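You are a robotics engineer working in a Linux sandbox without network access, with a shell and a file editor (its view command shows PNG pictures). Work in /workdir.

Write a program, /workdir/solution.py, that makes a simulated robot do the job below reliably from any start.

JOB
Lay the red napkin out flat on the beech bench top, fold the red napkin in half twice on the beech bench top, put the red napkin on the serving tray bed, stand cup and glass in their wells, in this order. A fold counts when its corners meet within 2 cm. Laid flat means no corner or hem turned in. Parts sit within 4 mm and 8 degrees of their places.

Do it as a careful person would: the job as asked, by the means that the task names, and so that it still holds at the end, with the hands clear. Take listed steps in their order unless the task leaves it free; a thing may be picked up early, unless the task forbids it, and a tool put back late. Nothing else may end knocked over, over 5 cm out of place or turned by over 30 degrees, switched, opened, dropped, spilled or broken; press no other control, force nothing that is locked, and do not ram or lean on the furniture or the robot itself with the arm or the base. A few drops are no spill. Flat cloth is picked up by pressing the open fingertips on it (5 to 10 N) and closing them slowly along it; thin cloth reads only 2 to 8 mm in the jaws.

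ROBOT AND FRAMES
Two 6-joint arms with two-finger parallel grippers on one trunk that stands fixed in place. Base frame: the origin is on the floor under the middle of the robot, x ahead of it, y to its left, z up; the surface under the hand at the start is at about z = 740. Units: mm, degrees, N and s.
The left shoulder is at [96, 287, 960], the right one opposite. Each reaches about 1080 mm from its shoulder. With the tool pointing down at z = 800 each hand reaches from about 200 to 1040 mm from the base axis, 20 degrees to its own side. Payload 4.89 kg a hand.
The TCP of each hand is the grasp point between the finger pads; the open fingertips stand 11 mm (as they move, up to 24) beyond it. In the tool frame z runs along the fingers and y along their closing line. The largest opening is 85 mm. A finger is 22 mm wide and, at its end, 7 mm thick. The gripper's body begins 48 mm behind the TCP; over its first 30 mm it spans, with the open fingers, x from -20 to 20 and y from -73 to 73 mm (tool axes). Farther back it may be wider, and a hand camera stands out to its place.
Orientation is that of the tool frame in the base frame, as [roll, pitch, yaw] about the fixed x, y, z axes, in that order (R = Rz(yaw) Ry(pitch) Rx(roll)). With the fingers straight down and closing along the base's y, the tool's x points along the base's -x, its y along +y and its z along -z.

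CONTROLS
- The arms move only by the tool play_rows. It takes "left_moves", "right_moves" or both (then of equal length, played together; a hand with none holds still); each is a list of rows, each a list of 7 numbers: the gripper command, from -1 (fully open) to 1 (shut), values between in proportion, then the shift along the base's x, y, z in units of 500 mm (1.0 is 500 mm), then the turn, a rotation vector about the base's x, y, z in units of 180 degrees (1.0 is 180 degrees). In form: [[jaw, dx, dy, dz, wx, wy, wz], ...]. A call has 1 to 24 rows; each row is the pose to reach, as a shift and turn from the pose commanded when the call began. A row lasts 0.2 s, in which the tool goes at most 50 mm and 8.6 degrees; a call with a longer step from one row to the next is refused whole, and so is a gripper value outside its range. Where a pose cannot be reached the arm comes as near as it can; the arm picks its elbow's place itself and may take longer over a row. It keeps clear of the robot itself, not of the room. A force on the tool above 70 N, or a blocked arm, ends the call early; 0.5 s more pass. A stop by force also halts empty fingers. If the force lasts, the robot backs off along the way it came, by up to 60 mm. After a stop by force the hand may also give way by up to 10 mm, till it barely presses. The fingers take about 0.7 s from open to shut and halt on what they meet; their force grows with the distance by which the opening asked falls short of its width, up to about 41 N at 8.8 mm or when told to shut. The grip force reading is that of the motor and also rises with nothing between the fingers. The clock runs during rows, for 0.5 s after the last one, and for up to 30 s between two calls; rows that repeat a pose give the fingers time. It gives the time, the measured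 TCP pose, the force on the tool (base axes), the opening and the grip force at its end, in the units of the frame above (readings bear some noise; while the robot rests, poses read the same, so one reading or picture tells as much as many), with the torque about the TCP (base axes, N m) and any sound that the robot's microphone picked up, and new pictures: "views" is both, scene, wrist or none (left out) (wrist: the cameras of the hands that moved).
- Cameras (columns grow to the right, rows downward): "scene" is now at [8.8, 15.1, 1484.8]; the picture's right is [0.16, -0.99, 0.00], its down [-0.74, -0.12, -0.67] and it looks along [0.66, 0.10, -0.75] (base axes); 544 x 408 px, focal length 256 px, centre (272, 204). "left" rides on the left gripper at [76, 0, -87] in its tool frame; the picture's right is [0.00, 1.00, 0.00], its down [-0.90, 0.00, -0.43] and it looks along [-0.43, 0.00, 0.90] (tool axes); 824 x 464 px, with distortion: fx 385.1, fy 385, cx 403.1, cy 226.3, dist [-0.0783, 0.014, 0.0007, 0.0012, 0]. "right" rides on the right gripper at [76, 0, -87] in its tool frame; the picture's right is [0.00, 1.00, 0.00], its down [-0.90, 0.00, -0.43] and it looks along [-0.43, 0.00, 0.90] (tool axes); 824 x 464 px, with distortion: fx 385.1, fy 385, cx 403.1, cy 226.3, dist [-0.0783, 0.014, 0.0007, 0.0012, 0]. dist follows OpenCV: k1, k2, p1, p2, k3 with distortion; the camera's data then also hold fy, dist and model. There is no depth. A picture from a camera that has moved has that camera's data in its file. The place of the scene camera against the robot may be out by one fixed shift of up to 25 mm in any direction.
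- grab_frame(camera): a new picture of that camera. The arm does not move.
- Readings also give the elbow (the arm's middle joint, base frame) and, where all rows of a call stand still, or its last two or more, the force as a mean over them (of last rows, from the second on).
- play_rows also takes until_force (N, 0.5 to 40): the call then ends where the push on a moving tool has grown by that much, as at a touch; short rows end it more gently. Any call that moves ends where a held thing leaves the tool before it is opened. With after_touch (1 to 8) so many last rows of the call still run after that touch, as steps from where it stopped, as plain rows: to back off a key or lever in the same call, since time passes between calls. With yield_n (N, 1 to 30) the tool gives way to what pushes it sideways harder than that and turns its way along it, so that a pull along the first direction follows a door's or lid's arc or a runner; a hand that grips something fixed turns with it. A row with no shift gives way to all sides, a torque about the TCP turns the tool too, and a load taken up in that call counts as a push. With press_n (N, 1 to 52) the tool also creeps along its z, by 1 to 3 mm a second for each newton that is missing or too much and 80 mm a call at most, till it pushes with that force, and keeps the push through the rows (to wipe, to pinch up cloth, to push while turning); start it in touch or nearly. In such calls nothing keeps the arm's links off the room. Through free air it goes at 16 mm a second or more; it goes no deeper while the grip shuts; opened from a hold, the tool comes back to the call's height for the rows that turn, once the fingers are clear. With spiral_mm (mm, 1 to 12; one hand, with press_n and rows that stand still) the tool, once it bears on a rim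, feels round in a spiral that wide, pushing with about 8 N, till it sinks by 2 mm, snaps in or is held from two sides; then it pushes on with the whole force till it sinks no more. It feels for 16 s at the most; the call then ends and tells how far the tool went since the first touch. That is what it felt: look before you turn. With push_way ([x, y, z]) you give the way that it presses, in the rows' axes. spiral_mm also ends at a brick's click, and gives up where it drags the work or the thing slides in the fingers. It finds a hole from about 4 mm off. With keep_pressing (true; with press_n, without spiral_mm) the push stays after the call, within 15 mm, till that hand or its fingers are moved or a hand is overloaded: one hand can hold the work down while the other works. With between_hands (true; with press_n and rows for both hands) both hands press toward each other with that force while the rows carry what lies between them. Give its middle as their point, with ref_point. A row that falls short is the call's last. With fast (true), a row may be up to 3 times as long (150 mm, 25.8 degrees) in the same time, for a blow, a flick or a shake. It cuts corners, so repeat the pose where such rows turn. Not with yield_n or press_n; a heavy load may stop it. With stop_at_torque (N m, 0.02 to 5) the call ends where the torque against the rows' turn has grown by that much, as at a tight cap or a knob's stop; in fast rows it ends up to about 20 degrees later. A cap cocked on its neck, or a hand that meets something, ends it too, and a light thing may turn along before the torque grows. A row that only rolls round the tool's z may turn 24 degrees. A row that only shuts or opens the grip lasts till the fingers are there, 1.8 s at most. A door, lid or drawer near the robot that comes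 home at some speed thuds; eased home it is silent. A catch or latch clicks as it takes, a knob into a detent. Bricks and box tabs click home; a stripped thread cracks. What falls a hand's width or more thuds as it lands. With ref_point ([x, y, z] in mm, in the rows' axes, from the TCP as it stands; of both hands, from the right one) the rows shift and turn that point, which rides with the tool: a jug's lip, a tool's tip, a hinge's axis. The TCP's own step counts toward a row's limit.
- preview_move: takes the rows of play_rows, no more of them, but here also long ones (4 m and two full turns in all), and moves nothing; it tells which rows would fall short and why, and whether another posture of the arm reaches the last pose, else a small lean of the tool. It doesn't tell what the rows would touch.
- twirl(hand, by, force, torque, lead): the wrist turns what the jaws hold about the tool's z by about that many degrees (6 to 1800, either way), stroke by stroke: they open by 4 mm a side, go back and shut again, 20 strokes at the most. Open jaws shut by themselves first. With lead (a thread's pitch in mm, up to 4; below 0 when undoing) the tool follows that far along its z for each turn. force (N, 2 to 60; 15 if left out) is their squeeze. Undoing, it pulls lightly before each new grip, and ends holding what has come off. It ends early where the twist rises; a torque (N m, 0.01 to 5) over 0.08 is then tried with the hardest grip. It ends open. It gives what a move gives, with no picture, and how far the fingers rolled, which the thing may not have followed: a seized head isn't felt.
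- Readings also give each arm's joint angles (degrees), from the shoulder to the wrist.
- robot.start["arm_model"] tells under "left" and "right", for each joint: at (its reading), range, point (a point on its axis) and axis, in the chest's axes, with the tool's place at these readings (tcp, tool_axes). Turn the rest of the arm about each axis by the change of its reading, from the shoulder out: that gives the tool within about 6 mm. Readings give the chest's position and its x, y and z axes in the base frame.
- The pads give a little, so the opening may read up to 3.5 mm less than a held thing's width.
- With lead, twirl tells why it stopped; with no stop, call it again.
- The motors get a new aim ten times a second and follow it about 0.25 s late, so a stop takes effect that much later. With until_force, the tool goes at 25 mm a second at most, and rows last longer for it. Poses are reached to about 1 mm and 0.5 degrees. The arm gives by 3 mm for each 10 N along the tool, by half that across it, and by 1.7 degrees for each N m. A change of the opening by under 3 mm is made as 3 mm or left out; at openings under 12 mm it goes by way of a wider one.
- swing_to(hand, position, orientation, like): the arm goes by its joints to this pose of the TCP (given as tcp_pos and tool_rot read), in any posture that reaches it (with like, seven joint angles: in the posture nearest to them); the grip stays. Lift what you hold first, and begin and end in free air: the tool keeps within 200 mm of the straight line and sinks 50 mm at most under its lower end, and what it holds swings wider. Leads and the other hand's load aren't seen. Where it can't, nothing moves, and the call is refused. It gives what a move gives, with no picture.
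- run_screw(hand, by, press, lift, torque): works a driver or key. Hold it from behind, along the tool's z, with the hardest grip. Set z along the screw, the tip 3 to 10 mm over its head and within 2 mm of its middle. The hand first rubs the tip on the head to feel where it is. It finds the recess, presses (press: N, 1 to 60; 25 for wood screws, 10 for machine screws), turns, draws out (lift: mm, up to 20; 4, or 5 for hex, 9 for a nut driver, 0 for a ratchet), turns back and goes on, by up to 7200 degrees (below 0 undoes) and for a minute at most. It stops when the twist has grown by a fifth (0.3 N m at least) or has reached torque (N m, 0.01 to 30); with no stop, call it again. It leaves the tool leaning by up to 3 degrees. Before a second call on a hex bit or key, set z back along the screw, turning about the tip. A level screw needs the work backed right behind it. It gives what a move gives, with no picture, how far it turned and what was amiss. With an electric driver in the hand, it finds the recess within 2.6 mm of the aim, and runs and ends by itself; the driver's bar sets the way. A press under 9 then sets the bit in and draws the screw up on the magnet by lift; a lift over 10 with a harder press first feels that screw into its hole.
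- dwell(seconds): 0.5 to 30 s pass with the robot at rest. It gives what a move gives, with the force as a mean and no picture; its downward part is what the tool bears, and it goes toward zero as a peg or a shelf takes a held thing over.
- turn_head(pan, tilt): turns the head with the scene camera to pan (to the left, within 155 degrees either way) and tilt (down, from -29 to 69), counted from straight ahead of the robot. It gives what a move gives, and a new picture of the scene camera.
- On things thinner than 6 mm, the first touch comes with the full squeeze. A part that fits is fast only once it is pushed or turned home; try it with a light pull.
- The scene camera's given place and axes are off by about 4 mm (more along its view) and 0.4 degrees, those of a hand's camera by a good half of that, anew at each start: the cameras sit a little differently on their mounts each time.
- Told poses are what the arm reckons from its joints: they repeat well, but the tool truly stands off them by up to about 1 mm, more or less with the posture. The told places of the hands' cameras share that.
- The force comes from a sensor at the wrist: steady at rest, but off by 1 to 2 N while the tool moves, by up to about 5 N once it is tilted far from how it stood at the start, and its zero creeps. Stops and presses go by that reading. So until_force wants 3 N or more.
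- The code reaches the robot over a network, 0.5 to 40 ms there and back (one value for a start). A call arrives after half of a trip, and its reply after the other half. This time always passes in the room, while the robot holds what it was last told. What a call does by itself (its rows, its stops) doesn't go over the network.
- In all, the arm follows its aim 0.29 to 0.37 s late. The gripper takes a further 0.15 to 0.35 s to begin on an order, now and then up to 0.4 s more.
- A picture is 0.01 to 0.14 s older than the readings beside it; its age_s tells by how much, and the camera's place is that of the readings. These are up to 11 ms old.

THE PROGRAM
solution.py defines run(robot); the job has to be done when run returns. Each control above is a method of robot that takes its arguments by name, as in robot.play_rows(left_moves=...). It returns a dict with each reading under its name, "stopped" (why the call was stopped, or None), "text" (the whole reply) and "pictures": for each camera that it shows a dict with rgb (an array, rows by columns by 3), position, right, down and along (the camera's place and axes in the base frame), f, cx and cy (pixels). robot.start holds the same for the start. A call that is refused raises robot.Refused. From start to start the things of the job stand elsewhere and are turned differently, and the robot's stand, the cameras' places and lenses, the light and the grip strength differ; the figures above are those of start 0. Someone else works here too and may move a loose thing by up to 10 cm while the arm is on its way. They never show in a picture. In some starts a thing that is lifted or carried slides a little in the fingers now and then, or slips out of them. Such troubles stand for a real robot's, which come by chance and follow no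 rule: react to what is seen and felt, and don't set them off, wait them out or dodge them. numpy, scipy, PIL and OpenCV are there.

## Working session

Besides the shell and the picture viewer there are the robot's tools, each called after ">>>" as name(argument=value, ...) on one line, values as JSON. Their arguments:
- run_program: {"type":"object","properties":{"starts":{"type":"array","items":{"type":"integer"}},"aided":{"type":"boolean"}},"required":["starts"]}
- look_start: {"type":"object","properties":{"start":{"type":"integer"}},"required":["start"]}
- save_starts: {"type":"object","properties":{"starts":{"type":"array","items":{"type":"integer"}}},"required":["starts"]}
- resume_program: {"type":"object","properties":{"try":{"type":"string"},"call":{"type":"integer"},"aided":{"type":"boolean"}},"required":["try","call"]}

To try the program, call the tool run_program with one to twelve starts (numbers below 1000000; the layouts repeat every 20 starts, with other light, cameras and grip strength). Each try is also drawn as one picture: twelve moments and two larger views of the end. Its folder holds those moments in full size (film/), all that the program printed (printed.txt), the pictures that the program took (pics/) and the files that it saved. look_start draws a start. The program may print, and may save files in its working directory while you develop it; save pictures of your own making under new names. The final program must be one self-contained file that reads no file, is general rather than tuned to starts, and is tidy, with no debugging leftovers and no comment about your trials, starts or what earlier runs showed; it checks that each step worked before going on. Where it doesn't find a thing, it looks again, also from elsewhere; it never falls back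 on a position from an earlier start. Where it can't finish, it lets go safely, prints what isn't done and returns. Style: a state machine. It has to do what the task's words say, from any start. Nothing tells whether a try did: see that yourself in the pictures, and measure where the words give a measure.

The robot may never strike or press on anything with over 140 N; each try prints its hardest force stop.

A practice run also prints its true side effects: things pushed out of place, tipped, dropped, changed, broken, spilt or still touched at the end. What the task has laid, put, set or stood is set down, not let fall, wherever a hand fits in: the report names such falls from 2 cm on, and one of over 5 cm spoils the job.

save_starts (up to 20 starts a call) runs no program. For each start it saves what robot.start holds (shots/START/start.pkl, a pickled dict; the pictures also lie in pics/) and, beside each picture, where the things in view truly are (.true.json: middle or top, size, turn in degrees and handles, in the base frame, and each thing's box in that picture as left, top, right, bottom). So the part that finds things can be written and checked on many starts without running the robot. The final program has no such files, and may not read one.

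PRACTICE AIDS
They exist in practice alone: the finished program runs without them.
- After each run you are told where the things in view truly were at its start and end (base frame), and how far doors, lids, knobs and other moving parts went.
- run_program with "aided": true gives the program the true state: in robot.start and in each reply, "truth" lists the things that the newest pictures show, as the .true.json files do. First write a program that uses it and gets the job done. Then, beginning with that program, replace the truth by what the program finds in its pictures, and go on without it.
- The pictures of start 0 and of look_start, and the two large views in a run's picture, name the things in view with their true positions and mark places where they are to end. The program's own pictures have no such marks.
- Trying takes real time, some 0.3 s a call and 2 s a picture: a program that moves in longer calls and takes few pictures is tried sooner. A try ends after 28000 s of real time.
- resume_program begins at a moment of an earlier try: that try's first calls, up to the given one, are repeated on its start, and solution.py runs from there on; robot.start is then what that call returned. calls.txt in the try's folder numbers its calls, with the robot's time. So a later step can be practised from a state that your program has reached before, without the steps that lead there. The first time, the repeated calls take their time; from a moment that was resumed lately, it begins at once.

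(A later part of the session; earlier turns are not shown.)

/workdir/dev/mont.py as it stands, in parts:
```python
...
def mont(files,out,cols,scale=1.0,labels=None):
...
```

View /workdir/dev/scene0.png

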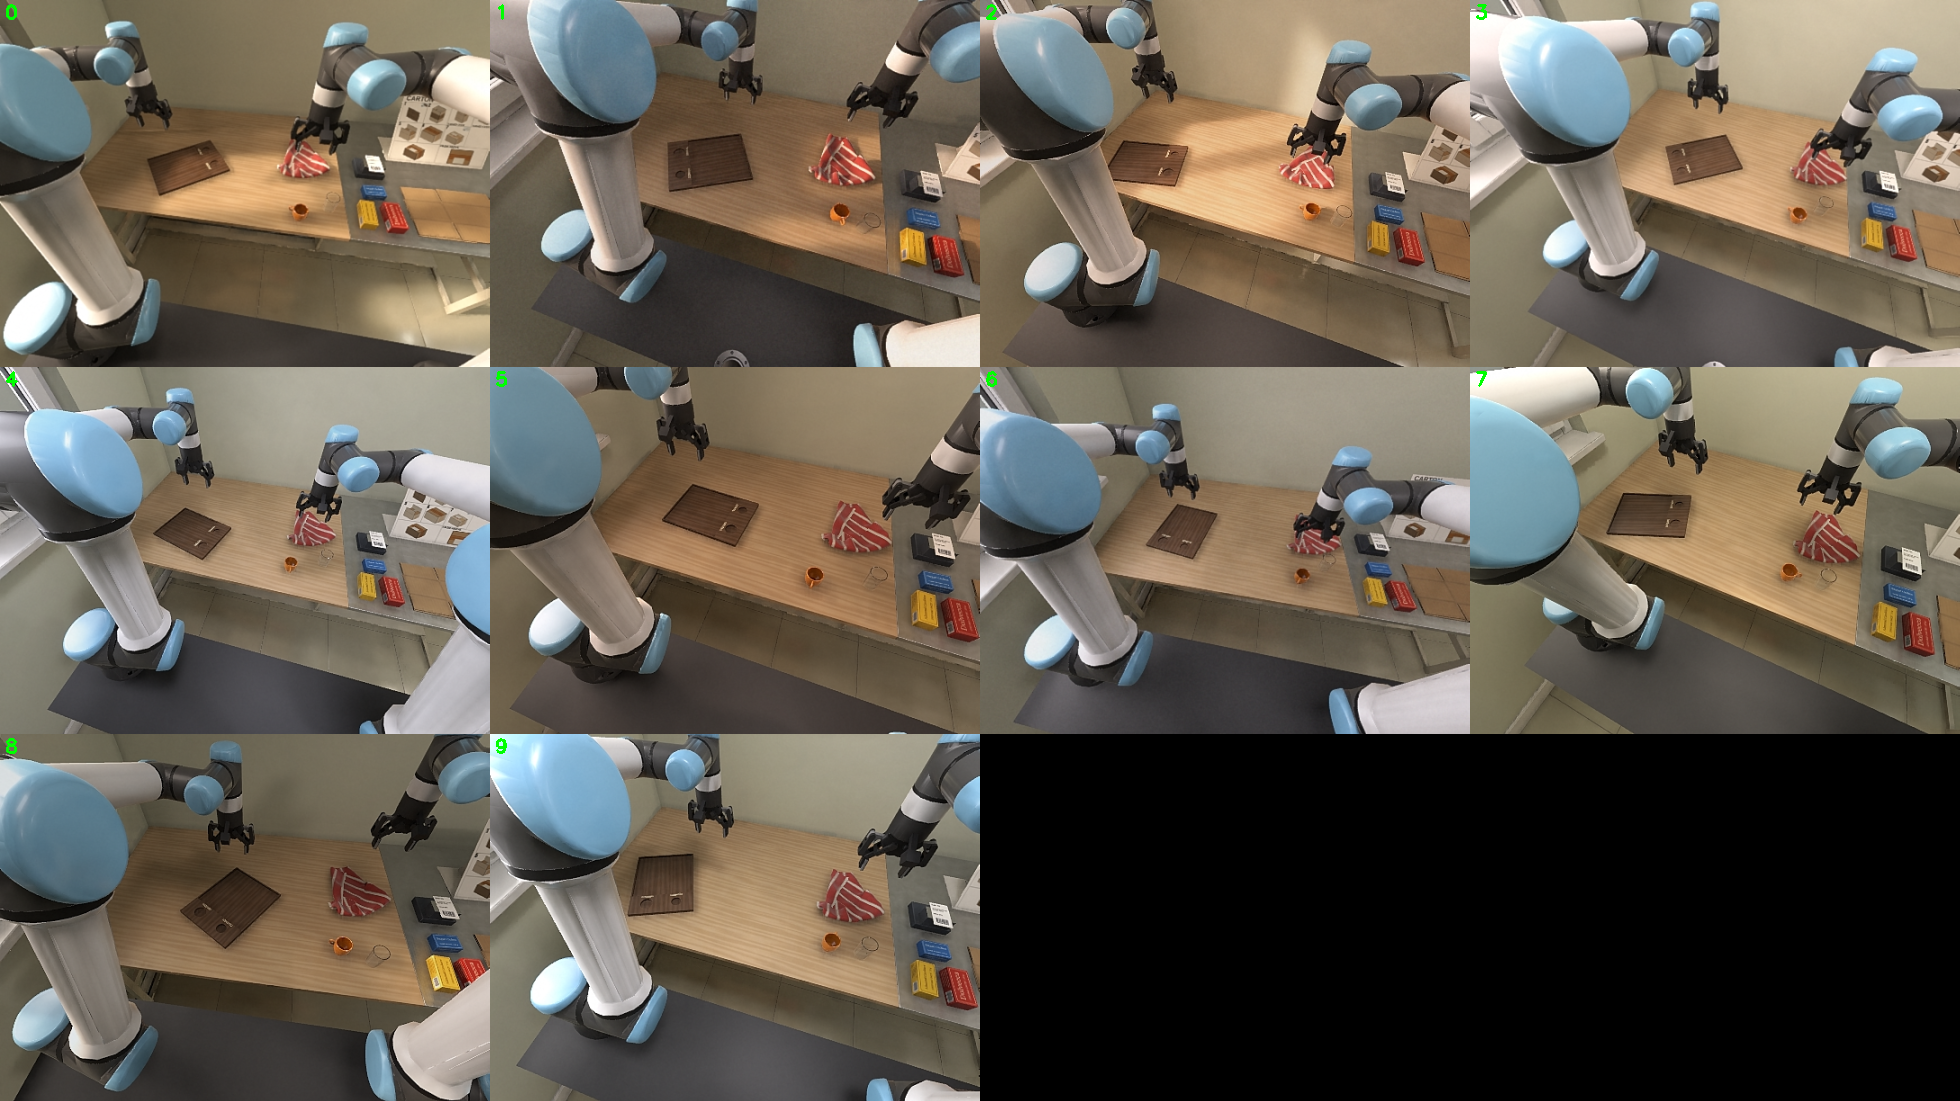

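View /workdir/dev/scene1.png

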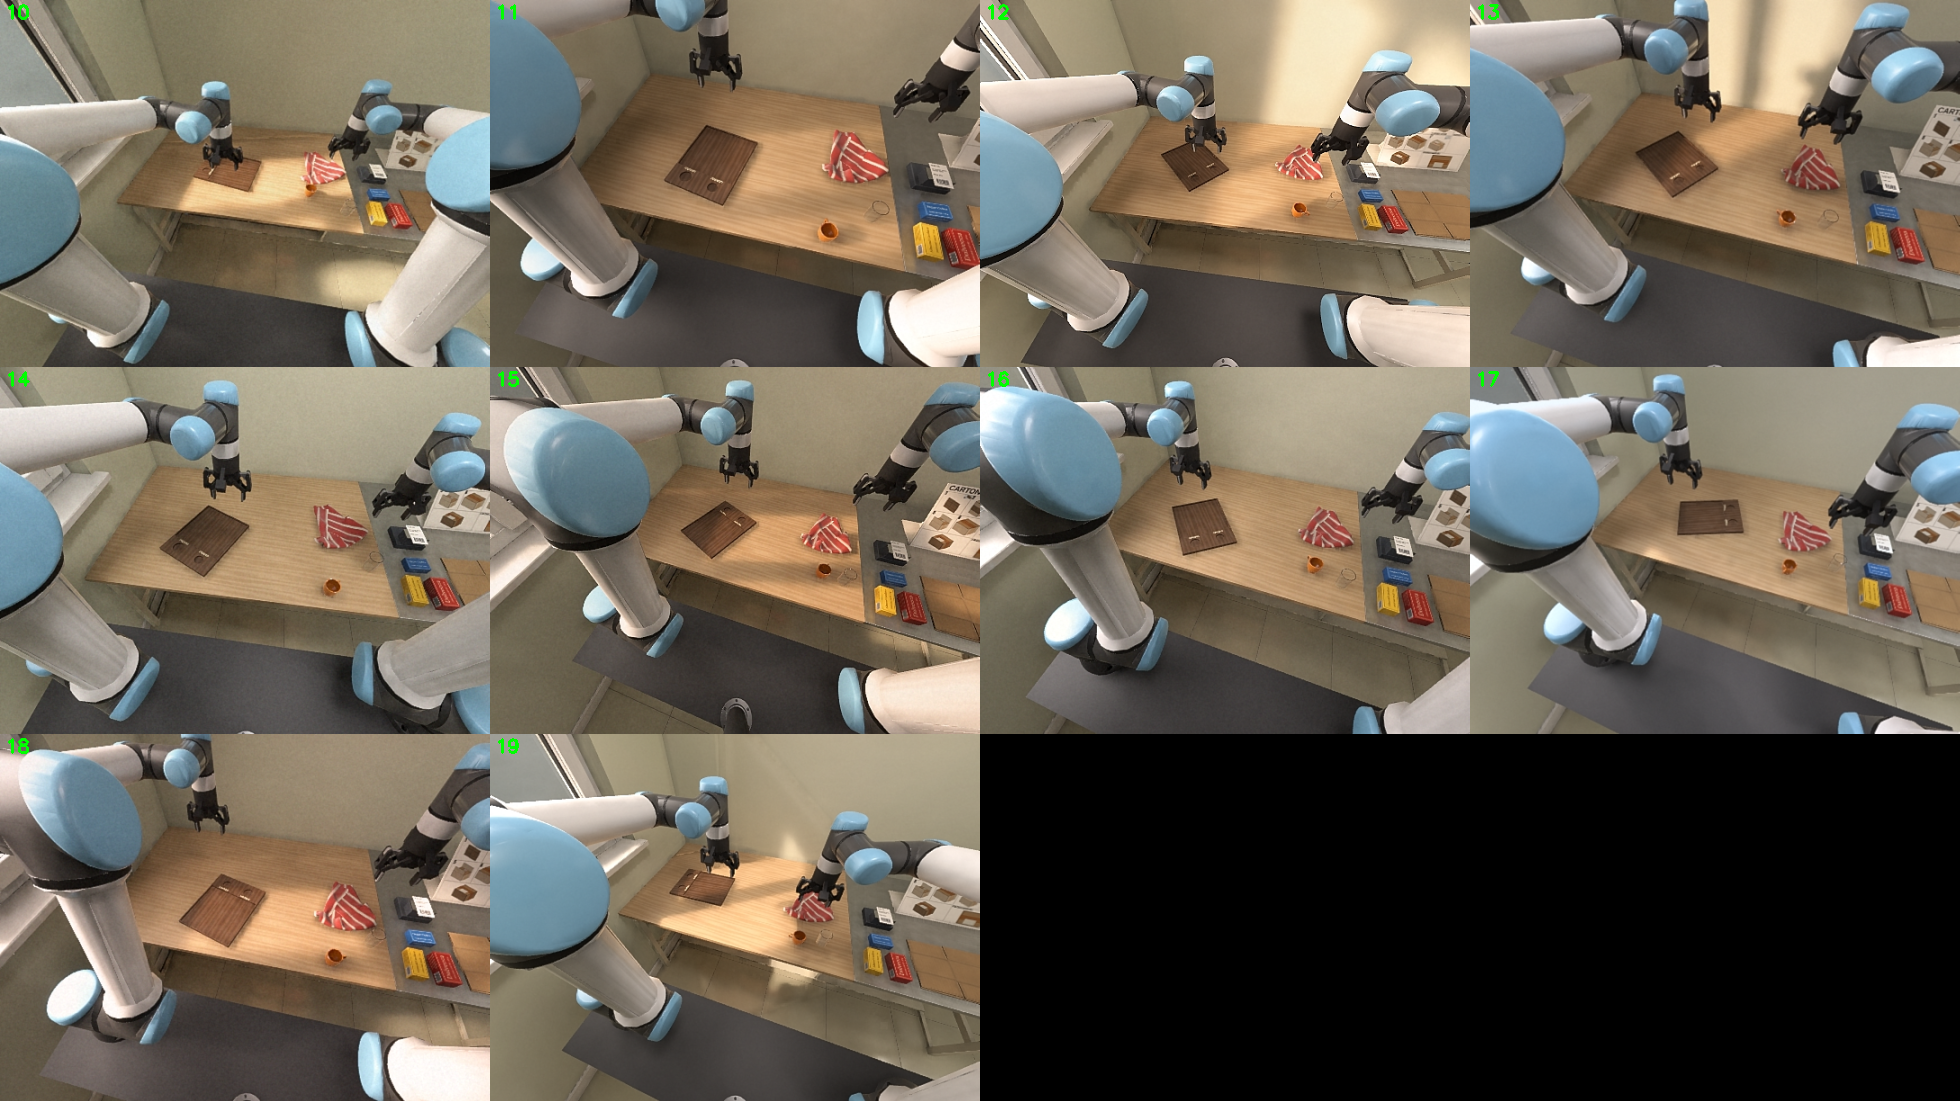

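```bash
cd /workdir; python3 -c "
import json,pickle
for i in range(20):
    seen={}
    for c in ['scene','left','right']:
        for t in json.load(open(f'shots/{i}/pics/000_{c}.true.json'))['things']:
            seen[t['name']]=t
    d=pickle.load(open(f'shots/{i}/start.pkl','rb'))
    print(i,d['left_tcp_pos'],d['right_tcp_pos'],d['chest position'],d['head pan, tilt'])
    for n,t in seen.items():
        if 'napkin' in n: print('   ',n,t['centre'],t['top_z'],t['lies_open'],t['own_corners'])
        else: print('   ',n,t.get('centre',t.get('top')),t['size'],t['yaw'])
"
```

```text
0 [653.4, 440.3, 1040.0] [551.3, -101.3, 1076.9] [0.2, -0.0, 960.1] [9.0, 48.3]
    red napkin [870.0, -134.0, 747.0] 779.0 0.36 [[835.0, -13.0, 741.0], [916.0, -180.0, 755.0], [885.0, -89.0, 754.0], [999.0, -137.0, 749.0]]
    beech bench top [880.0, 300.0, 740.0] [1190.0, 790.0] 90.0
    serving tray bed [738.0, 444.0, 746.0] [234.0, 230.0] -144.0
    serving tray [763.0, 410.0, 747.0] [250.0, 330.0, 14.0] -144.0
    orange demitasse cup [549.0, -103.0, 767.0] [76.0, 56.0, 55.0] -110.0
    small water glass [605.0, -230.0, 778.0] [52.0, 52.0, 76.0] -15.0
    almond cookie box [585.0, -370.0, 759.0] [110.0, 52.0, 38.0] -3.0
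1 [655.2, 203.4, 984.4] [565.7, -188.6, 1066.8] [0.1, 0.1, 959.9] [16.9, 56.8]
    red napkin [682.0, -238.0, 748.0] 779.0 0.36 [[634.0, -107.0, 741.0], [734.0, -292.0, 759.0], [696.0, -193.0, 753.0], [810.0, -241.0, 749.0]]
    beech bench top [680.0, 200.0, 740.0] [1190.0, 790.0] 90.0
    serving tray bed [554.0, 264.0, 746.0] [234.0, 230.0] 27.0
    serving tray [535.0, 301.0, 747.0] [250.0, 330.0, 14.0] 27.0
    orange demitasse cup [423.0, -233.0, 767.0] [76.0, 56.0, 55.0] 20.0
    small water glass [412.0, -319.0, 778.0] [52.0, 52.0, 76.0] -101.0
    shipping label [625.0, -525.0, 815.0] [58.0, 100.0, 0.0] -90.0
2 [644.2, 478.0, 1078.3] [557.6, -56.7, 1034.3] [0.0, -0.0, 960.2] [18.3, 50.0]
    red napkin [814.0, -119.0, 747.0] 778.0 0.36 [[817.0, 12.0, 741.0], [846.0, -202.0, 758.0], [851.0, -59.0, 759.0], [936.0, -163.0, 749.0]]
    beech bench top [830.0, 300.0, 740.0] [1190.0, 790.0] 90.0
    serving tray bed [612.0, 644.0, 746.0] [234.0, 230.0] -169.0
    serving tray [621.0, 603.0, 747.0] [250.0, 330.0, 14.0] -169.0
    orange demitasse cup [564.0, -126.0, 767.0] [76.0, 56.0, 55.0] -101.0
    small water glass [570.0, -237.0, 778.0] [52.0, 52.0, 76.0] -16.0
    almond cookie box [535.0, -370.0, 759.0] [110.0, 52.0, 38.0] -3.0
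3 [638.7, 277.6, 1044.0] [535.9, -163.5, 1023.2] [0.1, -0.0, 960.1] [19.1, 52.7]
    red napkin [781.0, -219.0, 747.0] 781.0 0.36 [[744.0, -96.0, 741.0], [825.0, -270.0, 756.0], [796.0, -175.0, 753.0], [909.0, -223.0, 749.0]]
    beech bench top [780.0, 250.0, 740.0] [1190.0, 790.0] 90.0
    serving tray bed [683.0, 289.0, 746.0] [234.0, 230.0] 36.0
    serving tray [659.0, 323.0, 747.0] [250.0, 330.0, 14.0] 36.0
    orange demitasse cup [471.0, -141.0, 767.0] [76.0, 56.0, 55.0] -118.0
    small water glass [535.0, -236.0, 778.0] [52.0, 52.0, 76.0] -12.0
    almond cookie box [485.0, -420.0, 759.0] [110.0, 52.0, 38.0] -3.0
    sugar cube box [608.0, -470.0, 755.0] [85.0, 55.0, 30.0] -87.0
    shipping label [725.0, -475.0, 815.0] [58.0, 100.0, 0.0] -90.0
    ground coffee pack [485.0, -515.0, 760.0] [115.0, 58.0, 40.0] 2.0
4 [654.7, 387.5, 1056.5] [619.2, -85.8, 1009.1] [0.1, 0.2, 960.0] [14.3, 50.2]
    red napkin [834.0, -132.0, 747.0] 781.0 0.36 [[769.0, -12.0, 741.0], [893.0, -176.0, 755.0], [840.0, -86.0, 752.0], [960.0, -114.0, 749.0]]
    beech bench top [830.0, 300.0, 740.0] [1190.0, 790.0] 90.0
    serving tray bed [685.0, 521.0, 746.0] [234.0, 230.0] 163.0
    serving tray [673.0, 481.0, 747.0] [250.0, 330.0, 14.0] 163.0
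    orange demitasse cup [550.0, -47.0, 767.0] [76.0, 56.0, 55.0] 2.0
    small water glass [626.0, -195.0, 778.0] [52.0, 52.0, 76.0] 71.0
    almond cookie box [535.0, -370.0, 759.0] [110.0, 52.0, 38.0] -3.0
    shipping label [775.0, -425.0, 815.0] [58.0, 100.0, 0.0] -90.0
    sugar cube box [658.0, -420.0, 755.0] [85.0, 55.0, 30.0] -87.0
5 [593.2, 385.4, 1070.7] [514.8, -222.8, 1065.7] [-0.2, -0.1, 960.1] [18.6, 53.0]
    red napkin [772.0, -211.0, 748.0] 783.0 0.36 [[718.0, -84.0, 741.0], [820.0, -265.0, 754.0], [783.0, -164.0, 754.0], [899.0, -204.0, 749.0]]
    beech bench top [780.0, 250.0, 740.0] [1190.0, 790.0] 90.0
    serving tray bed [693.0, 411.0, 746.0] [234.0, 230.0] 174.0
    serving tray [689.0, 369.0, 747.0] [250.0, 330.0, 14.0] 174.0
    orange demitasse cup [476.0, -78.0, 767.0] [76.0, 56.0, 55.0] -5.0
    small water glass [536.0, -266.0, 778.0] [52.0, 52.0, 76.0] 125.0
    almond cookie box [485.0, -420.0, 759.0] [110.0, 52.0, 38.0] -3.0
    sugar cube box [608.0, -470.0, 755.0] [85.0, 55.0, 30.0] -87.0
    shipping label [725.0, -475.0, 815.0] [58.0, 100.0, 0.0] -90.0
    ground coffee pack [485.0, -515.0, 760.0] [115.0, 58.0, 40.0] 2.0
6 [632.9, 300.8, 1009.4] [522.5, -203.4, 980.7] [0.0, 0.1, 959.9] [10.2, 51.0]
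    red napkin [762.0, -305.0, 748.0] 782.0 0.37 [[691.0, -174.0, 741.0], [813.0, -366.0, 756.0], [773.0, -257.0, 753.0], [891.0, -296.0, 749.0]]
    beech bench top [780.0, 150.0, 740.0] [1190.0, 790.0] 90.0
    serving tray bed [743.0, 348.0, 746.0] [234.0, 230.0] 81.0
    serving tray [701.0, 354.0, 747.0] [250.0, 330.0, 14.0] 81.0
    orange demitasse cup [489.0, -224.0, 767.0] [76.0, 56.0, 55.0] -25.0
    small water glass [579.0, -336.0, 778.0] [52.0, 52.0, 76.0] -83.0
    almond cookie box [485.0, -520.0, 759.0] [110.0, 52.0, 38.0] -3.0
    sugar cube box [608.0, -570.0, 755.0] [85.0, 55.0, 30.0] -87.0
7 [525.9, 365.0, 1066.9] [558.6, -47.2, 1032.8] [0.1, -0.1, 959.8] [23.3, 54.9]
    red napkin [707.0, -158.0, 747.0] 789.0 0.36 [[662.0, -32.0, 741.0], [749.0, -212.0, 755.0], [719.0, -112.0, 753.0], [834.0, -154.0, 749.0]]
    beech bench top [730.0, 300.0, 740.0] [1190.0, 790.0] 90.0
    serving tray bed [534.0, 625.0, 746.0] [234.0, 230.0] -159.0
    serving tray [549.0, 585.0, 747.0] [250.0, 330.0, 14.0] -159.0
    orange demitasse cup [480.0, -55.0, 767.0] [76.0, 56.0, 55.0] 96.0
    small water glass [496.0, -167.0, 778.0] [52.0, 52.0, 76.0] -69.0
    almond cookie box [435.0, -370.0, 759.0] [110.0, 52.0, 38.0] -3.0
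8 [637.2, 150.9, 983.2] [631.3, -328.4, 1048.5] [0.0, 0.0, 960.1] [8.0, 54.1]
    red napkin [713.0, -343.0, 748.0] 779.0 0.37 [[655.0, -230.0, 741.0], [759.0, -379.0, 755.0], [719.0, -296.0, 759.0], [836.0, -321.0, 747.0]]
    beech bench top [680.0, 100.0, 740.0] [1190.0, 790.0] 90.0
    serving tray bed [631.0, 135.0, 746.0] [234.0, 230.0] 56.0
    serving tray [596.0, 158.0, 747.0] [250.0, 330.0, 14.0] 56.0
    orange demitasse cup [439.0, -247.0, 767.0] [76.0, 56.0, 55.0] -109.0
    small water glass [407.0, -362.0, 778.0] [52.0, 52.0, 76.0] -47.0
    shipping label [625.0, -625.0, 815.0] [58.0, 100.0, 0.0] -90.0
    label feeder [655.0, -625.0, 777.0] [120.0, 110.0, 75.0] -90.0
    sugar cube box [508.0, -620.0, 755.0] [85.0, 55.0, 30.0] -87.0
9 [645.6, 300.0, 1002.3] [523.7, -197.9, 1078.4] [-0.0, 0.1, 959.9] [16.3, 54.9]
    red napkin [718.0, -240.0, 748.0] 780.0 0.36 [[676.0, -117.0, 741.0], [771.0, -291.0, 758.0], [730.0, -193.0, 755.0], [845.0, -234.0, 749.0]]
    beech bench top [730.0, 200.0, 740.0] [1190.0, 790.0] 90.0
    serving tray bed [629.0, 534.0, 746.0] [234.0, 230.0] 112.0
    serving tray [590.0, 518.0, 747.0] [250.0, 330.0, 14.0] 112.0
    orange demitasse cup [486.0, -177.0, 767.0] [76.0, 56.0, 55.0] 161.0
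    small water glass [481.0, -285.0, 778.0] [52.0, 52.0, 76.0] 95.0
    almond cookie box [435.0, -470.0, 759.0] [110.0, 52.0, 38.0] -3.0
    shipping label [675.0, -525.0, 815.0] [58.0, 100.0, 0.0] -90.0
10 [532.7, 175.7, 1010.7] [689.1, -306.0, 986.7] [-0.2, -0.1, 959.9] [8.8, 48.2]
    red napkin [870.0, -308.0, 747.0] 779.0 0.37 [[797.0, -185.0, 741.0], [936.0, -363.0, 757.0], [876.0, -260.0, 753.0], [997.0, -290.0, 749.0]]
    beech bench top [880.0, 150.0, 740.0] [1190.0, 790.0] 90.0
    serving tray bed [784.0, 189.0, 746.0] [234.0, 230.0] -11.0
    serving tray [792.0, 230.0, 747.0] [250.0, 330.0, 14.0] -11.0
    orange demitasse cup [680.0, -224.0, 767.0] [76.0, 56.0, 55.0] 159.0
    small water glass [581.0, -387.0, 778.0] [52.0, 52.0, 76.0] 156.0
    almond cookie box [585.0, -520.0, 759.0] [110.0, 52.0, 38.0] -3.0
    shipping label [825.0, -575.0, 815.0] [58.0, 100.0, 0.0] -90.0
    sugar cube box [708.0, -570.0, 755.0] [85.0, 55.0, 30.0] -87.0
    label feeder [855.0, -575.0, 777.0] [120.0, 110.0, 75.0] -90.0
    ground coffee pack [585.0, -615.0, 760.0] [115.0, 58.0, 40.0] 2.0
11 [597.2, 214.8, 1063.0] [614.6, -349.3, 1045.6] [-0.0, -0.1, 959.9] [13.2, 56.8]
    red napkin [688.0, -309.0, 747.0] 782.0 0.36 [[644.0, -189.0, 741.0], [734.0, -354.0, 754.0], [702.0, -262.0, 754.0], [816.0, -305.0, 748.0]]
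    beech bench top [680.0, 150.0, 740.0] [1190.0, 790.0] 90.0
    serving tray bed [597.0, 231.0, 746.0] [234.0, 230.0] 78.0
    serving tray [556.0, 239.0, 747.0] [250.0, 330.0, 14.0] 78.0
    orange demitasse cup [347.0, -203.0, 767.0] [76.0, 56.0, 55.0] -171.0
    small water glass [443.0, -357.0, 778.0] [52.0, 52.0, 76.0] 168.0
    shipping label [625.0, -575.0, 815.0] [58.0, 100.0, 0.0] -90.0
    label feeder [655.0, -575.0, 777.0] [120.0, 110.0, 75.0] -90.0
    sugar cube box [508.0, -570.0, 755.0] [85.0, 55.0, 30.0] -87.0
    almond cookie box [385.0, -520.0, 759.0] [110.0, 52.0, 38.0] -3.0
12 [541.2, 145.8, 1025.6] [488.0, -275.7, 1066.8] [-0.0, 0.1, 960.0] [7.0, 50.8]
    red napkin [791.0, -323.0, 747.0] 777.0 0.37 [[804.0, -185.0, 741.0], [813.0, -414.0, 749.0], [820.0, -289.0, 759.0], [904.0, -374.0, 748.0]]
    beech bench top [780.0, 100.0, 740.0] [1190.0, 790.0] 90.0
    serving tray bed [772.0, 308.0, 746.0] [234.0, 230.0] 133.0
    serving tray [741.0, 279.0, 747.0] [250.0, 330.0, 14.0] 133.0
    orange demitasse cup [469.0, -269.0, 767.0] [76.0, 56.0, 55.0] 66.0
    small water glass [538.0, -422.0, 778.0] [52.0, 52.0, 76.0] 32.0
    almond cookie box [485.0, -570.0, 759.0] [110.0, 52.0, 38.0] -3.0
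13 [569.2, 225.4, 1055.7] [539.6, -151.7, 1074.9] [-0.0, 0.0, 960.1] [14.9, 54.1]
    red napkin [713.0, -251.0, 748.0] 777.0 0.36 [[695.0, -115.0, 741.0], [762.0, -319.0, 756.0], [733.0, -209.0, 753.0], [838.0, -274.0, 749.0]]
    beech bench top [730.0, 200.0, 740.0] [1190.0, 790.0] 90.0
    serving tray bed [643.0, 407.0, 746.0] [234.0, 230.0] 144.0
    serving tray [619.0, 373.0, 747.0] [250.0, 330.0, 14.0] 144.0
    orange demitasse cup [429.0, -138.0, 767.0] [76.0, 56.0, 55.0] -122.0
    small water glass [453.0, -289.0, 778.0] [52.0, 52.0, 76.0] 69.0
14 [543.3, 138.3, 1037.1] [579.4, -401.0, 988.9] [0.1, -0.0, 960.0] [7.4, 53.5]
    red napkin [732.0, -331.0, 747.0] 778.0 0.36 [[661.0, -221.0, 741.0], [795.0, -369.0, 758.0], [734.0, -283.0, 753.0], [856.0, -301.0, 749.0]]
    beech bench top [730.0, 100.0, 740.0] [1190.0, 790.0] 90.0
    serving tray bed [639.0, 247.0, 746.0] [234.0, 230.0] 63.0
    serving tray [601.0, 266.0, 747.0] [250.0, 330.0, 14.0] 63.0
    orange demitasse cup [405.0, -266.0, 767.0] [76.0, 56.0, 55.0] 134.0
    small water glass [532.0, -431.0, 778.0] [52.0, 52.0, 76.0] 129.0
    shipping label [675.0, -625.0, 815.0] [58.0, 100.0, 0.0] -90.0
    almond cookie box [435.0, -570.0, 759.0] [110.0, 52.0, 38.0] -3.0
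    sugar cube box [558.0, -620.0, 755.0] [85.0, 55.0, 30.0] -87.0
    label feeder [705.0, -625.0, 777.0] [120.0, 110.0, 75.0] -90.0
    ground coffee pack [435.0, -665.0, 760.0] [115.0, 58.0, 40.0] 2.0
15 [607.6, 211.4, 1052.5] [581.9, -250.1, 1085.4] [0.1, -0.1, 960.0] [17.7, 55.5]
    red napkin [725.0, -241.0, 747.0] 776.0 0.36 [[712.0, -112.0, 741.0], [769.0, -323.0, 750.0], [748.0, -198.0, 753.0], [849.0, -269.0, 749.0]]
    beech bench top [730.0, 200.0, 740.0] [1190.0, 790.0] 90.0
    serving tray bed [582.0, 340.0, 746.0] [234.0, 230.0] -117.0
    serving tray [619.0, 321.0, 747.0] [250.0, 330.0, 14.0] -117.0
    orange demitasse cup [498.0, -223.0, 767.0] [76.0, 56.0, 55.0] 155.0
    small water glass [484.0, -314.0, 778.0] [52.0, 52.0, 76.0] 81.0
    shipping label [675.0, -525.0, 815.0] [58.0, 100.0, 0.0] -90.0
    almond cookie box [435.0, -470.0, 759.0] [110.0, 52.0, 38.0] -3.0
    sugar cube box [558.0, -520.0, 755.0] [85.0, 55.0, 30.0] -87.0
    label feeder [705.0, -525.0, 777.0] [120.0, 110.0, 75.0] -90.0
16 [613.2, 365.5, 1031.1] [669.4, -280.5, 1008.3] [-0.0, 0.1, 960.0] [18.4, 51.2]
    red napkin [840.0, -196.0, 748.0] 782.0 0.36 [[816.0, -68.0, 741.0], [881.0, -241.0, 753.0], [856.0, -153.0, 754.0], [968.0, -208.0, 749.0]]
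    beech bench top [830.0, 250.0, 740.0] [1190.0, 790.0] 90.0
    serving tray bed [727.0, 410.0, 746.0] [234.0, 230.0] 126.0
    serving tray [693.0, 386.0, 747.0] [250.0, 330.0, 14.0] 126.0
    orange demitasse cup [600.0, -145.0, 767.0] [76.0, 56.0, 55.0] -139.0
    small water glass [557.0, -263.0, 778.0] [52.0, 52.0, 76.0] 22.0
    shipping label [775.0, -475.0, 815.0] [58.0, 100.0, 0.0] -90.0
    almond cookie box [535.0, -420.0, 759.0] [110.0, 52.0, 38.0] -3.0
    sugar cube box [658.0, -470.0, 755.0] [85.0, 55.0, 30.0] -87.0
    label feeder [805.0, -475.0, 777.0] [120.0, 110.0, 75.0] -90.0
    ground coffee pack [535.0, -515.0, 760.0] [115.0, 58.0, 40.0] 2.0
17 [578.3, 349.2, 1062.0] [521.9, -203.5, 1064.5] [-0.1, -0.2, 960.1] [19.0, 51.8]
    red napkin [794.0, -158.0, 747.0] 780.0 0.36 [[726.0, -49.0, 741.0], [834.0, -185.0, 751.0], [794.0, -109.0, 754.0], [916.0, -119.0, 749.0]]
    beech bench top [830.0, 250.0, 740.0] [1190.0, 790.0] 90.0
    serving tray bed [753.0, 358.0, 746.0] [234.0, 230.0] -159.0
    serving tray [768.0, 319.0, 747.0] [250.0, 330.0, 14.0] -159.0
    orange demitasse cup [543.0, -104.0, 767.0] [76.0, 56.0, 55.0] -27.0
    small water glass [628.0, -297.0, 778.0] [52.0, 52.0, 76.0] 74.0
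    almond cookie box [535.0, -420.0, 759.0] [110.0, 52.0, 38.0] -3.0
    sugar cube box [658.0, -470.0, 755.0] [85.0, 55.0, 30.0] -87.0
    ground coffee pack [535.0, -515.0, 760.0] [115.0, 58.0, 40.0] 2.0
    shipping label [775.0, -475.0, 815.0] [58.0, 100.0, 0.0] -90.0
18 [689.5, 296.1, 1038.0] [514.2, -303.0, 1068.7] [0.1, -0.1, 959.9] [12.0, 54.6]
    red napkin [653.0, -298.0, 748.0] 781.0 0.37 [[626.0, -162.0, 741.0], [692.0, -367.0, 758.0], [674.0, -254.0, 753.0], [781.0, -317.0, 749.0]]
    beech bench top [730.0, 150.0, 740.0] [1190.0, 790.0] 90.0
    serving tray bed [527.0, 247.0, 746.0] [234.0, 230.0] -108.0
    serving tray [567.0, 234.0, 747.0] [250.0, 330.0, 14.0] -108.0
    orange demitasse cup [396.0, -235.0, 767.0] [76.0, 56.0, 55.0] 103.0
    small water glass [504.0, -379.0, 778.0] [52.0, 52.0, 76.0] 60.0
    almond cookie box [435.0, -520.0, 759.0] [110.0, 52.0, 38.0] -3.0
    shipping label [675.0, -575.0, 815.0] [58.0, 100.0, 0.0] -90.0
    sugar cube box [558.0, -570.0, 755.0] [85.0, 55.0, 30.0] -87.0
    label feeder [705.0, -575.0, 777.0] [120.0, 110.0, 75.0] -90.0
    ground coffee pack [435.0, -615.0, 760.0] [115.0, 58.0, 40.0] 2.0
19 [554.8, 269.2, 1053.4] [552.6, -97.2, 1006.1] [-0.2, -0.0, 960.1] [18.5, 50.1]
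    red napkin [793.0, -150.0, 748.0] 783.0 0.37 [[752.0, -7.0, 741.0], [834.0, -216.0, 757.0], [812.0, -105.0, 753.0], [921.0, -167.0, 749.0]]
    beech bench top [830.0, 250.0, 740.0] [1190.0, 790.0] 90.0
    serving tray bed [775.0, 448.0, 746.0] [234.0, 230.0] 0.0
    serving tray [775.0, 490.0, 747.0] [250.0, 330.0, 14.0] 0.0
    orange demitasse cup [547.0, -92.0, 767.0] [76.0, 56.0, 55.0] -88.0
    small water glass [574.0, -212.0, 778.0] [52.0, 52.0, 76.0] -49.0
    almond cookie box [535.0, -420.0, 759.0] [110.0, 52.0, 38.0] -3.0
```

```bash
cd /workdir/dev; cat > geo.py <<'E'
import numpy as np, cv2, pickle, json
def project(cam,P):
    P=np.asarray(P,float)-np.asarray(cam['position'])
    x=P@np.asarray(cam['right']); y=P@np.asarray(cam['down']); z=P@np.asarray(cam['along'])
    x=x/z; y=y/z
    if 'dist' in cam:
        k1,k2,p1,p2,k3=cam['dist']; r2=x*x+y*y
        g=1+k1*r2+k2*r2*r2+k3*r2**3
        x,y=x*g+2*p1*x*y+p2*(r2+2*x*x), y*g+p1*(r2+2*y*y)+2*p2*x*y
    return np.stack([cam['f']*x+cam['cx'],cam.get('fy',cam['f'])*y+cam['cy']],-1)
def ortho(cam,c,half,z=745,res=1.0,rgb=None):
    n=int(2*half/res)
    a=(np.arange(n)-n/2+.5)*res
    X=c[0]-a[:,None]+0*a[None,:]; Y=c[1]-a[None,:]+0*a[:,None]
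    uv=project(cam,np.stack([X,Y,np.full_like(X,z)],-1)).astype(np.float32)
    return cv2.remap(cam['rgb'] if rgb is None else rgb,uv[...,0],uv[...,1],cv2.INTER_CUBIC)
def load(png):
    cam=json.load(open(png[:-4]+'.json')); cam['rgb']=cv2.imread(png)[...,::-1].copy()
    for k in ('position','right','down','along','dist'):
        if k in cam: cam[k]=np.array(cam[k],float)
    return cam
E
python3 -c "
from geo import *; from mont import *
ims=[]
for i in range(20):
    d=pickle.load(open(f'../shots/{i}/start.pkl','rb'))
    t=[t for t in json.load(open(f'../shots/{i}/pics/000_scene.true.json'))['things'] if 'napkin' in t['name']][0]
    c=t['centre']
    im=ortho(d['pictures']['right'],c,190,750)[...,::-1].copy()
    for k,p in enumerate(t['own_corners']):
        q=(int(190-(p[1]-c[1])),int(190-(p[0]-c[0])))
        cv2.circle(im,q,4,(0,255,0),1); cv2.putText(im,str(k),q,0,.5,(0,255,0),1)
    ims.append(im)
mont(ims,'nap.png',5,1,list(range(20)))
"
```

```text
(no output)
```

View /workdir/dev/nap.png

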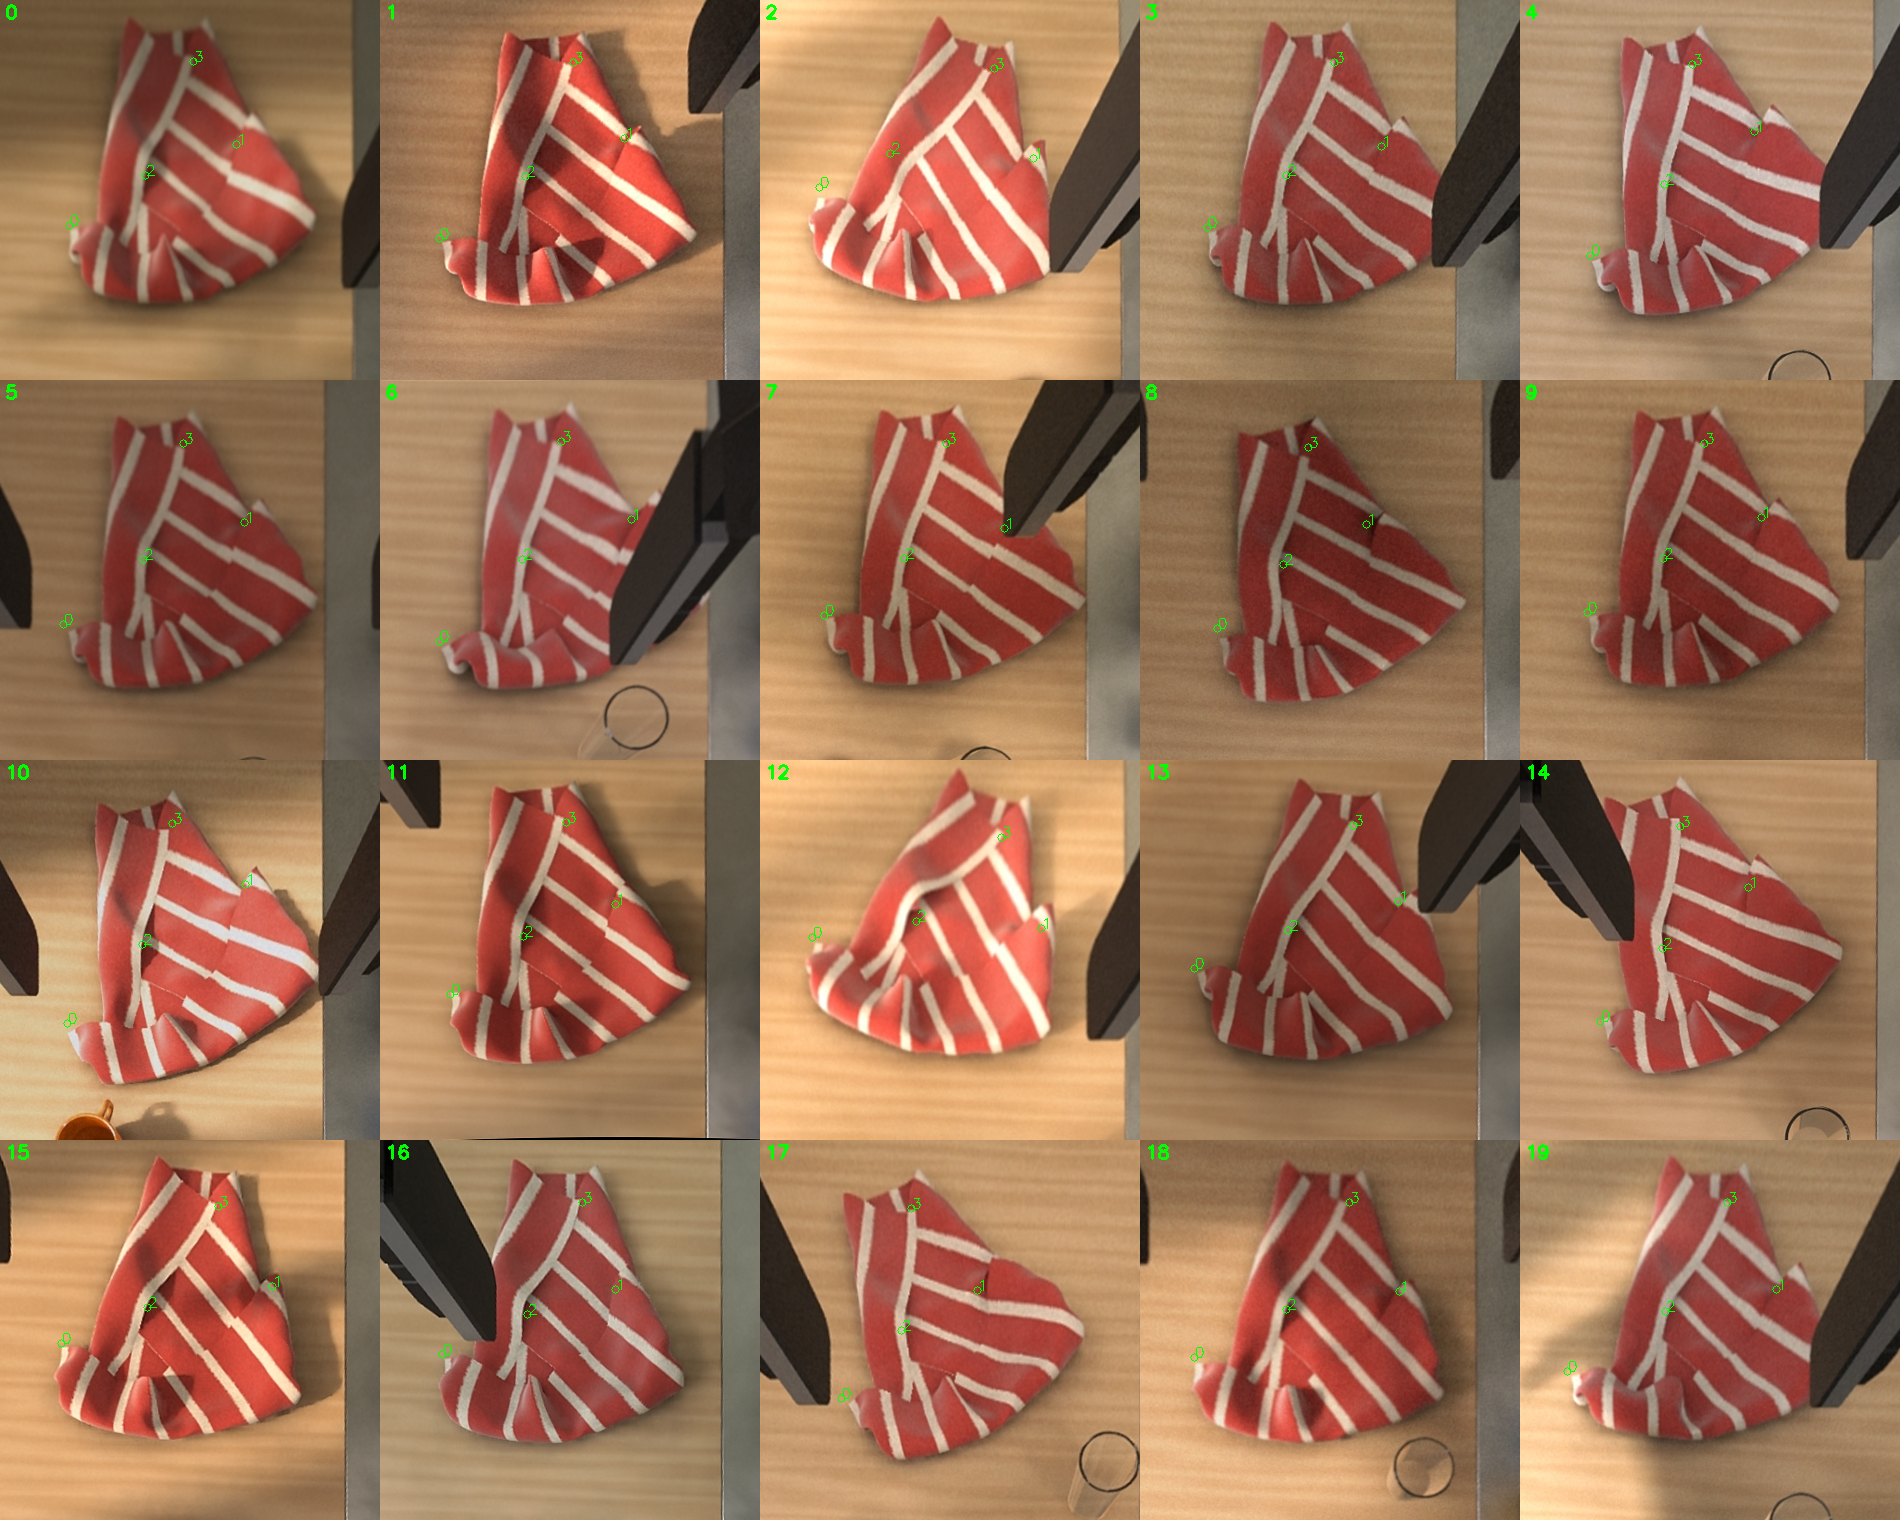

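```bash
cd /workdir/dev; cat > lib0.py <<'E'
import numpy as np, cv2, time
from scipy.spatial.transform import Rotation as Rot
HANDS=('left','right')
def down(yaw=0.0,pitch=0.0,roll=0.0):
    """fingers down; yaw about z; pitch>0 swings the fingertips back toward the camera side"""
    return Rot.from_euler('z',yaw,degrees=True)*Rot.from_euler('y',pitch,degrees=True)*Rot.from_euler('x',roll,degrees=True)*Rot.from_euler('xyz',[180,0,180],degrees=True)
class Bot:
    def __init__(s,robot):
        s.r=robot; s.last=dict(robot.start); s.jaw={h:1-2*min(85,robot.start[h+'_finger_gap'])/85 for h in HANDS}
        for h in HANDS:
            if s.jaw[h]>0.75: s.jaw[h]=1.0
        s.t0=time.time()
    def pos(s,h): return np.array(s.last[h+'_tcp_pos'],float)
    def rot(s,h): return Rot.from_euler('xyz',s.last[h+'_tool_rot'],degrees=True)
    def gap(s,h): return s.last[h+'_finger_gap']
    def take(s,rep):
        s.last.update(rep); return rep
    def show(s,tag):
        L=s.last
        print(tag,'t',L['time_s'],'stop',L.get('stopped'),*[f"\n    {h} {L[h+'_tcp_pos']} {L[h+'_tool_rot']} F{L[h+'_force']} gap {L[h+'_finger_gap']} ff {L[h+'_finger_force']}" for h in HANDS])
    def nap(s,rep=None):
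        rep=rep or s.last
        tr=rep.get('truth')
        if tr is None: return None
        if isinstance(tr,dict): tr=tr['things']
        for t in tr:
            if t['name']=='red napkin': return t
    def play(s,tracks,**kw):
        """tracks: hand -> list of (jaw,pos,rot) absolute"""
        n=len(next(iter(tracks.values()))); rep=None
        views=kw.pop('views',None)
        for a in range(0,n,24):
            args={}
            for h,tr in tracks.items():
                p0,r0=s.pos(h),s.rot(h)
                args[h+'_moves']=[[float(j),*((np.asarray(p)-p0)/500).tolist(),*((r*r0.inv()).as_rotvec()/np.pi).tolist()] for j,p,r in tr[a:a+24]]
                s.jaw[h]=tr[min(a+23,n-1)][0]
            if views and a+24>=n: args['views']=views
            rep=s.take(s.r.play_rows(**args,**kw))
            if rep['stopped']: break
        return rep
    def move(s,step=45,jaw=None,hold=0,**kw):
        goals={h:kw.pop(h) for h in HANDS if h in kw}
        n=1
        for h,(p,r) in goals.items():
            r=r if r is not None else s.rot(h); goals[h]=(np.asarray(p,float),r)
            n=max(n,int(np.ceil(np.linalg.norm(p-s.pos(h))/step)),int(np.ceil(np.degrees((r*s.rot(h).inv()).magnitude())/8)))
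        tr={}
        for h,(p,r) in goals.items():
            p0,r0=s.pos(h),s.rot(h); w=(r*r0.inv()).as_rotvec(); j=s.jaw[h] if jaw is None else jaw
            tr[h]=[(j,p0+(p-p0)*min(1,k/n),Rot.from_rotvec(w*min(1,k/n))*r0) for k in range(1,n+1+hold)]
        return s.play(tr,**kw)
    def frame(s,c):
        rep=s.r.grab_frame(camera=c); s.last.update(rep); return rep['pictures'][c]
def J(gap): return 1-2*gap/85
E
cat > e1.py <<'E'
def run(robot):
    b=Bot(robot)
    print(robot.start['truth'])
    n=b.nap(); c=np.array(n['centre']); oc=np.array(n['own_corners'])
    b.move(right=([c[0]+30,c[1],1060],down(0,25)),views='wrist'); b.show('look'); print(b.last['text']); print(time.time()-b.t0)
    b.move(right=([c[0]+30,c[1],900],down(0,25)),views='wrist'); b.show('look'); print(time.time()-b.t0)
    p=oc[1]+[-12,-8,0]
    b.move(right=([p[0],p[1],810],down(0)),jaw=J(40),views='wrist'); b.show('above')
    b.move(right=([p[0],p[1],745],down(0)),step=10,until_force=5,views='wrist'); b.show('touch'); print(b.last['text']);print(time.time()-b.t0)
    P,R=b.pos('right'),b.rot('right')
    b.play({'right':[(J(g),P,R) for g in [40,40,40,34,28,22,16,10,4,0,0,0]]},press_n=7,views='wrist'); b.show('pinch'); print(b.last['text']);print(time.time()-b.t0)
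    b.move(right=([p[0],p[1],900],down(0)),step=30,views='both'); b.show('lift'); print(b.nap())
    b.move(left=([650,300,1000],down(-90,-50)))
    b.move(right=([p[0]-100,p[1]+50,1300],down(0)),step=30,views='both',hold=5); b.show('lift'); print(b.nap());print(time.time()-b.t0)
    b.frame('left')
    print(b.last['text'])
E
cat lib0.py e1.py > ../solution.py
```

```text
(no output)
```

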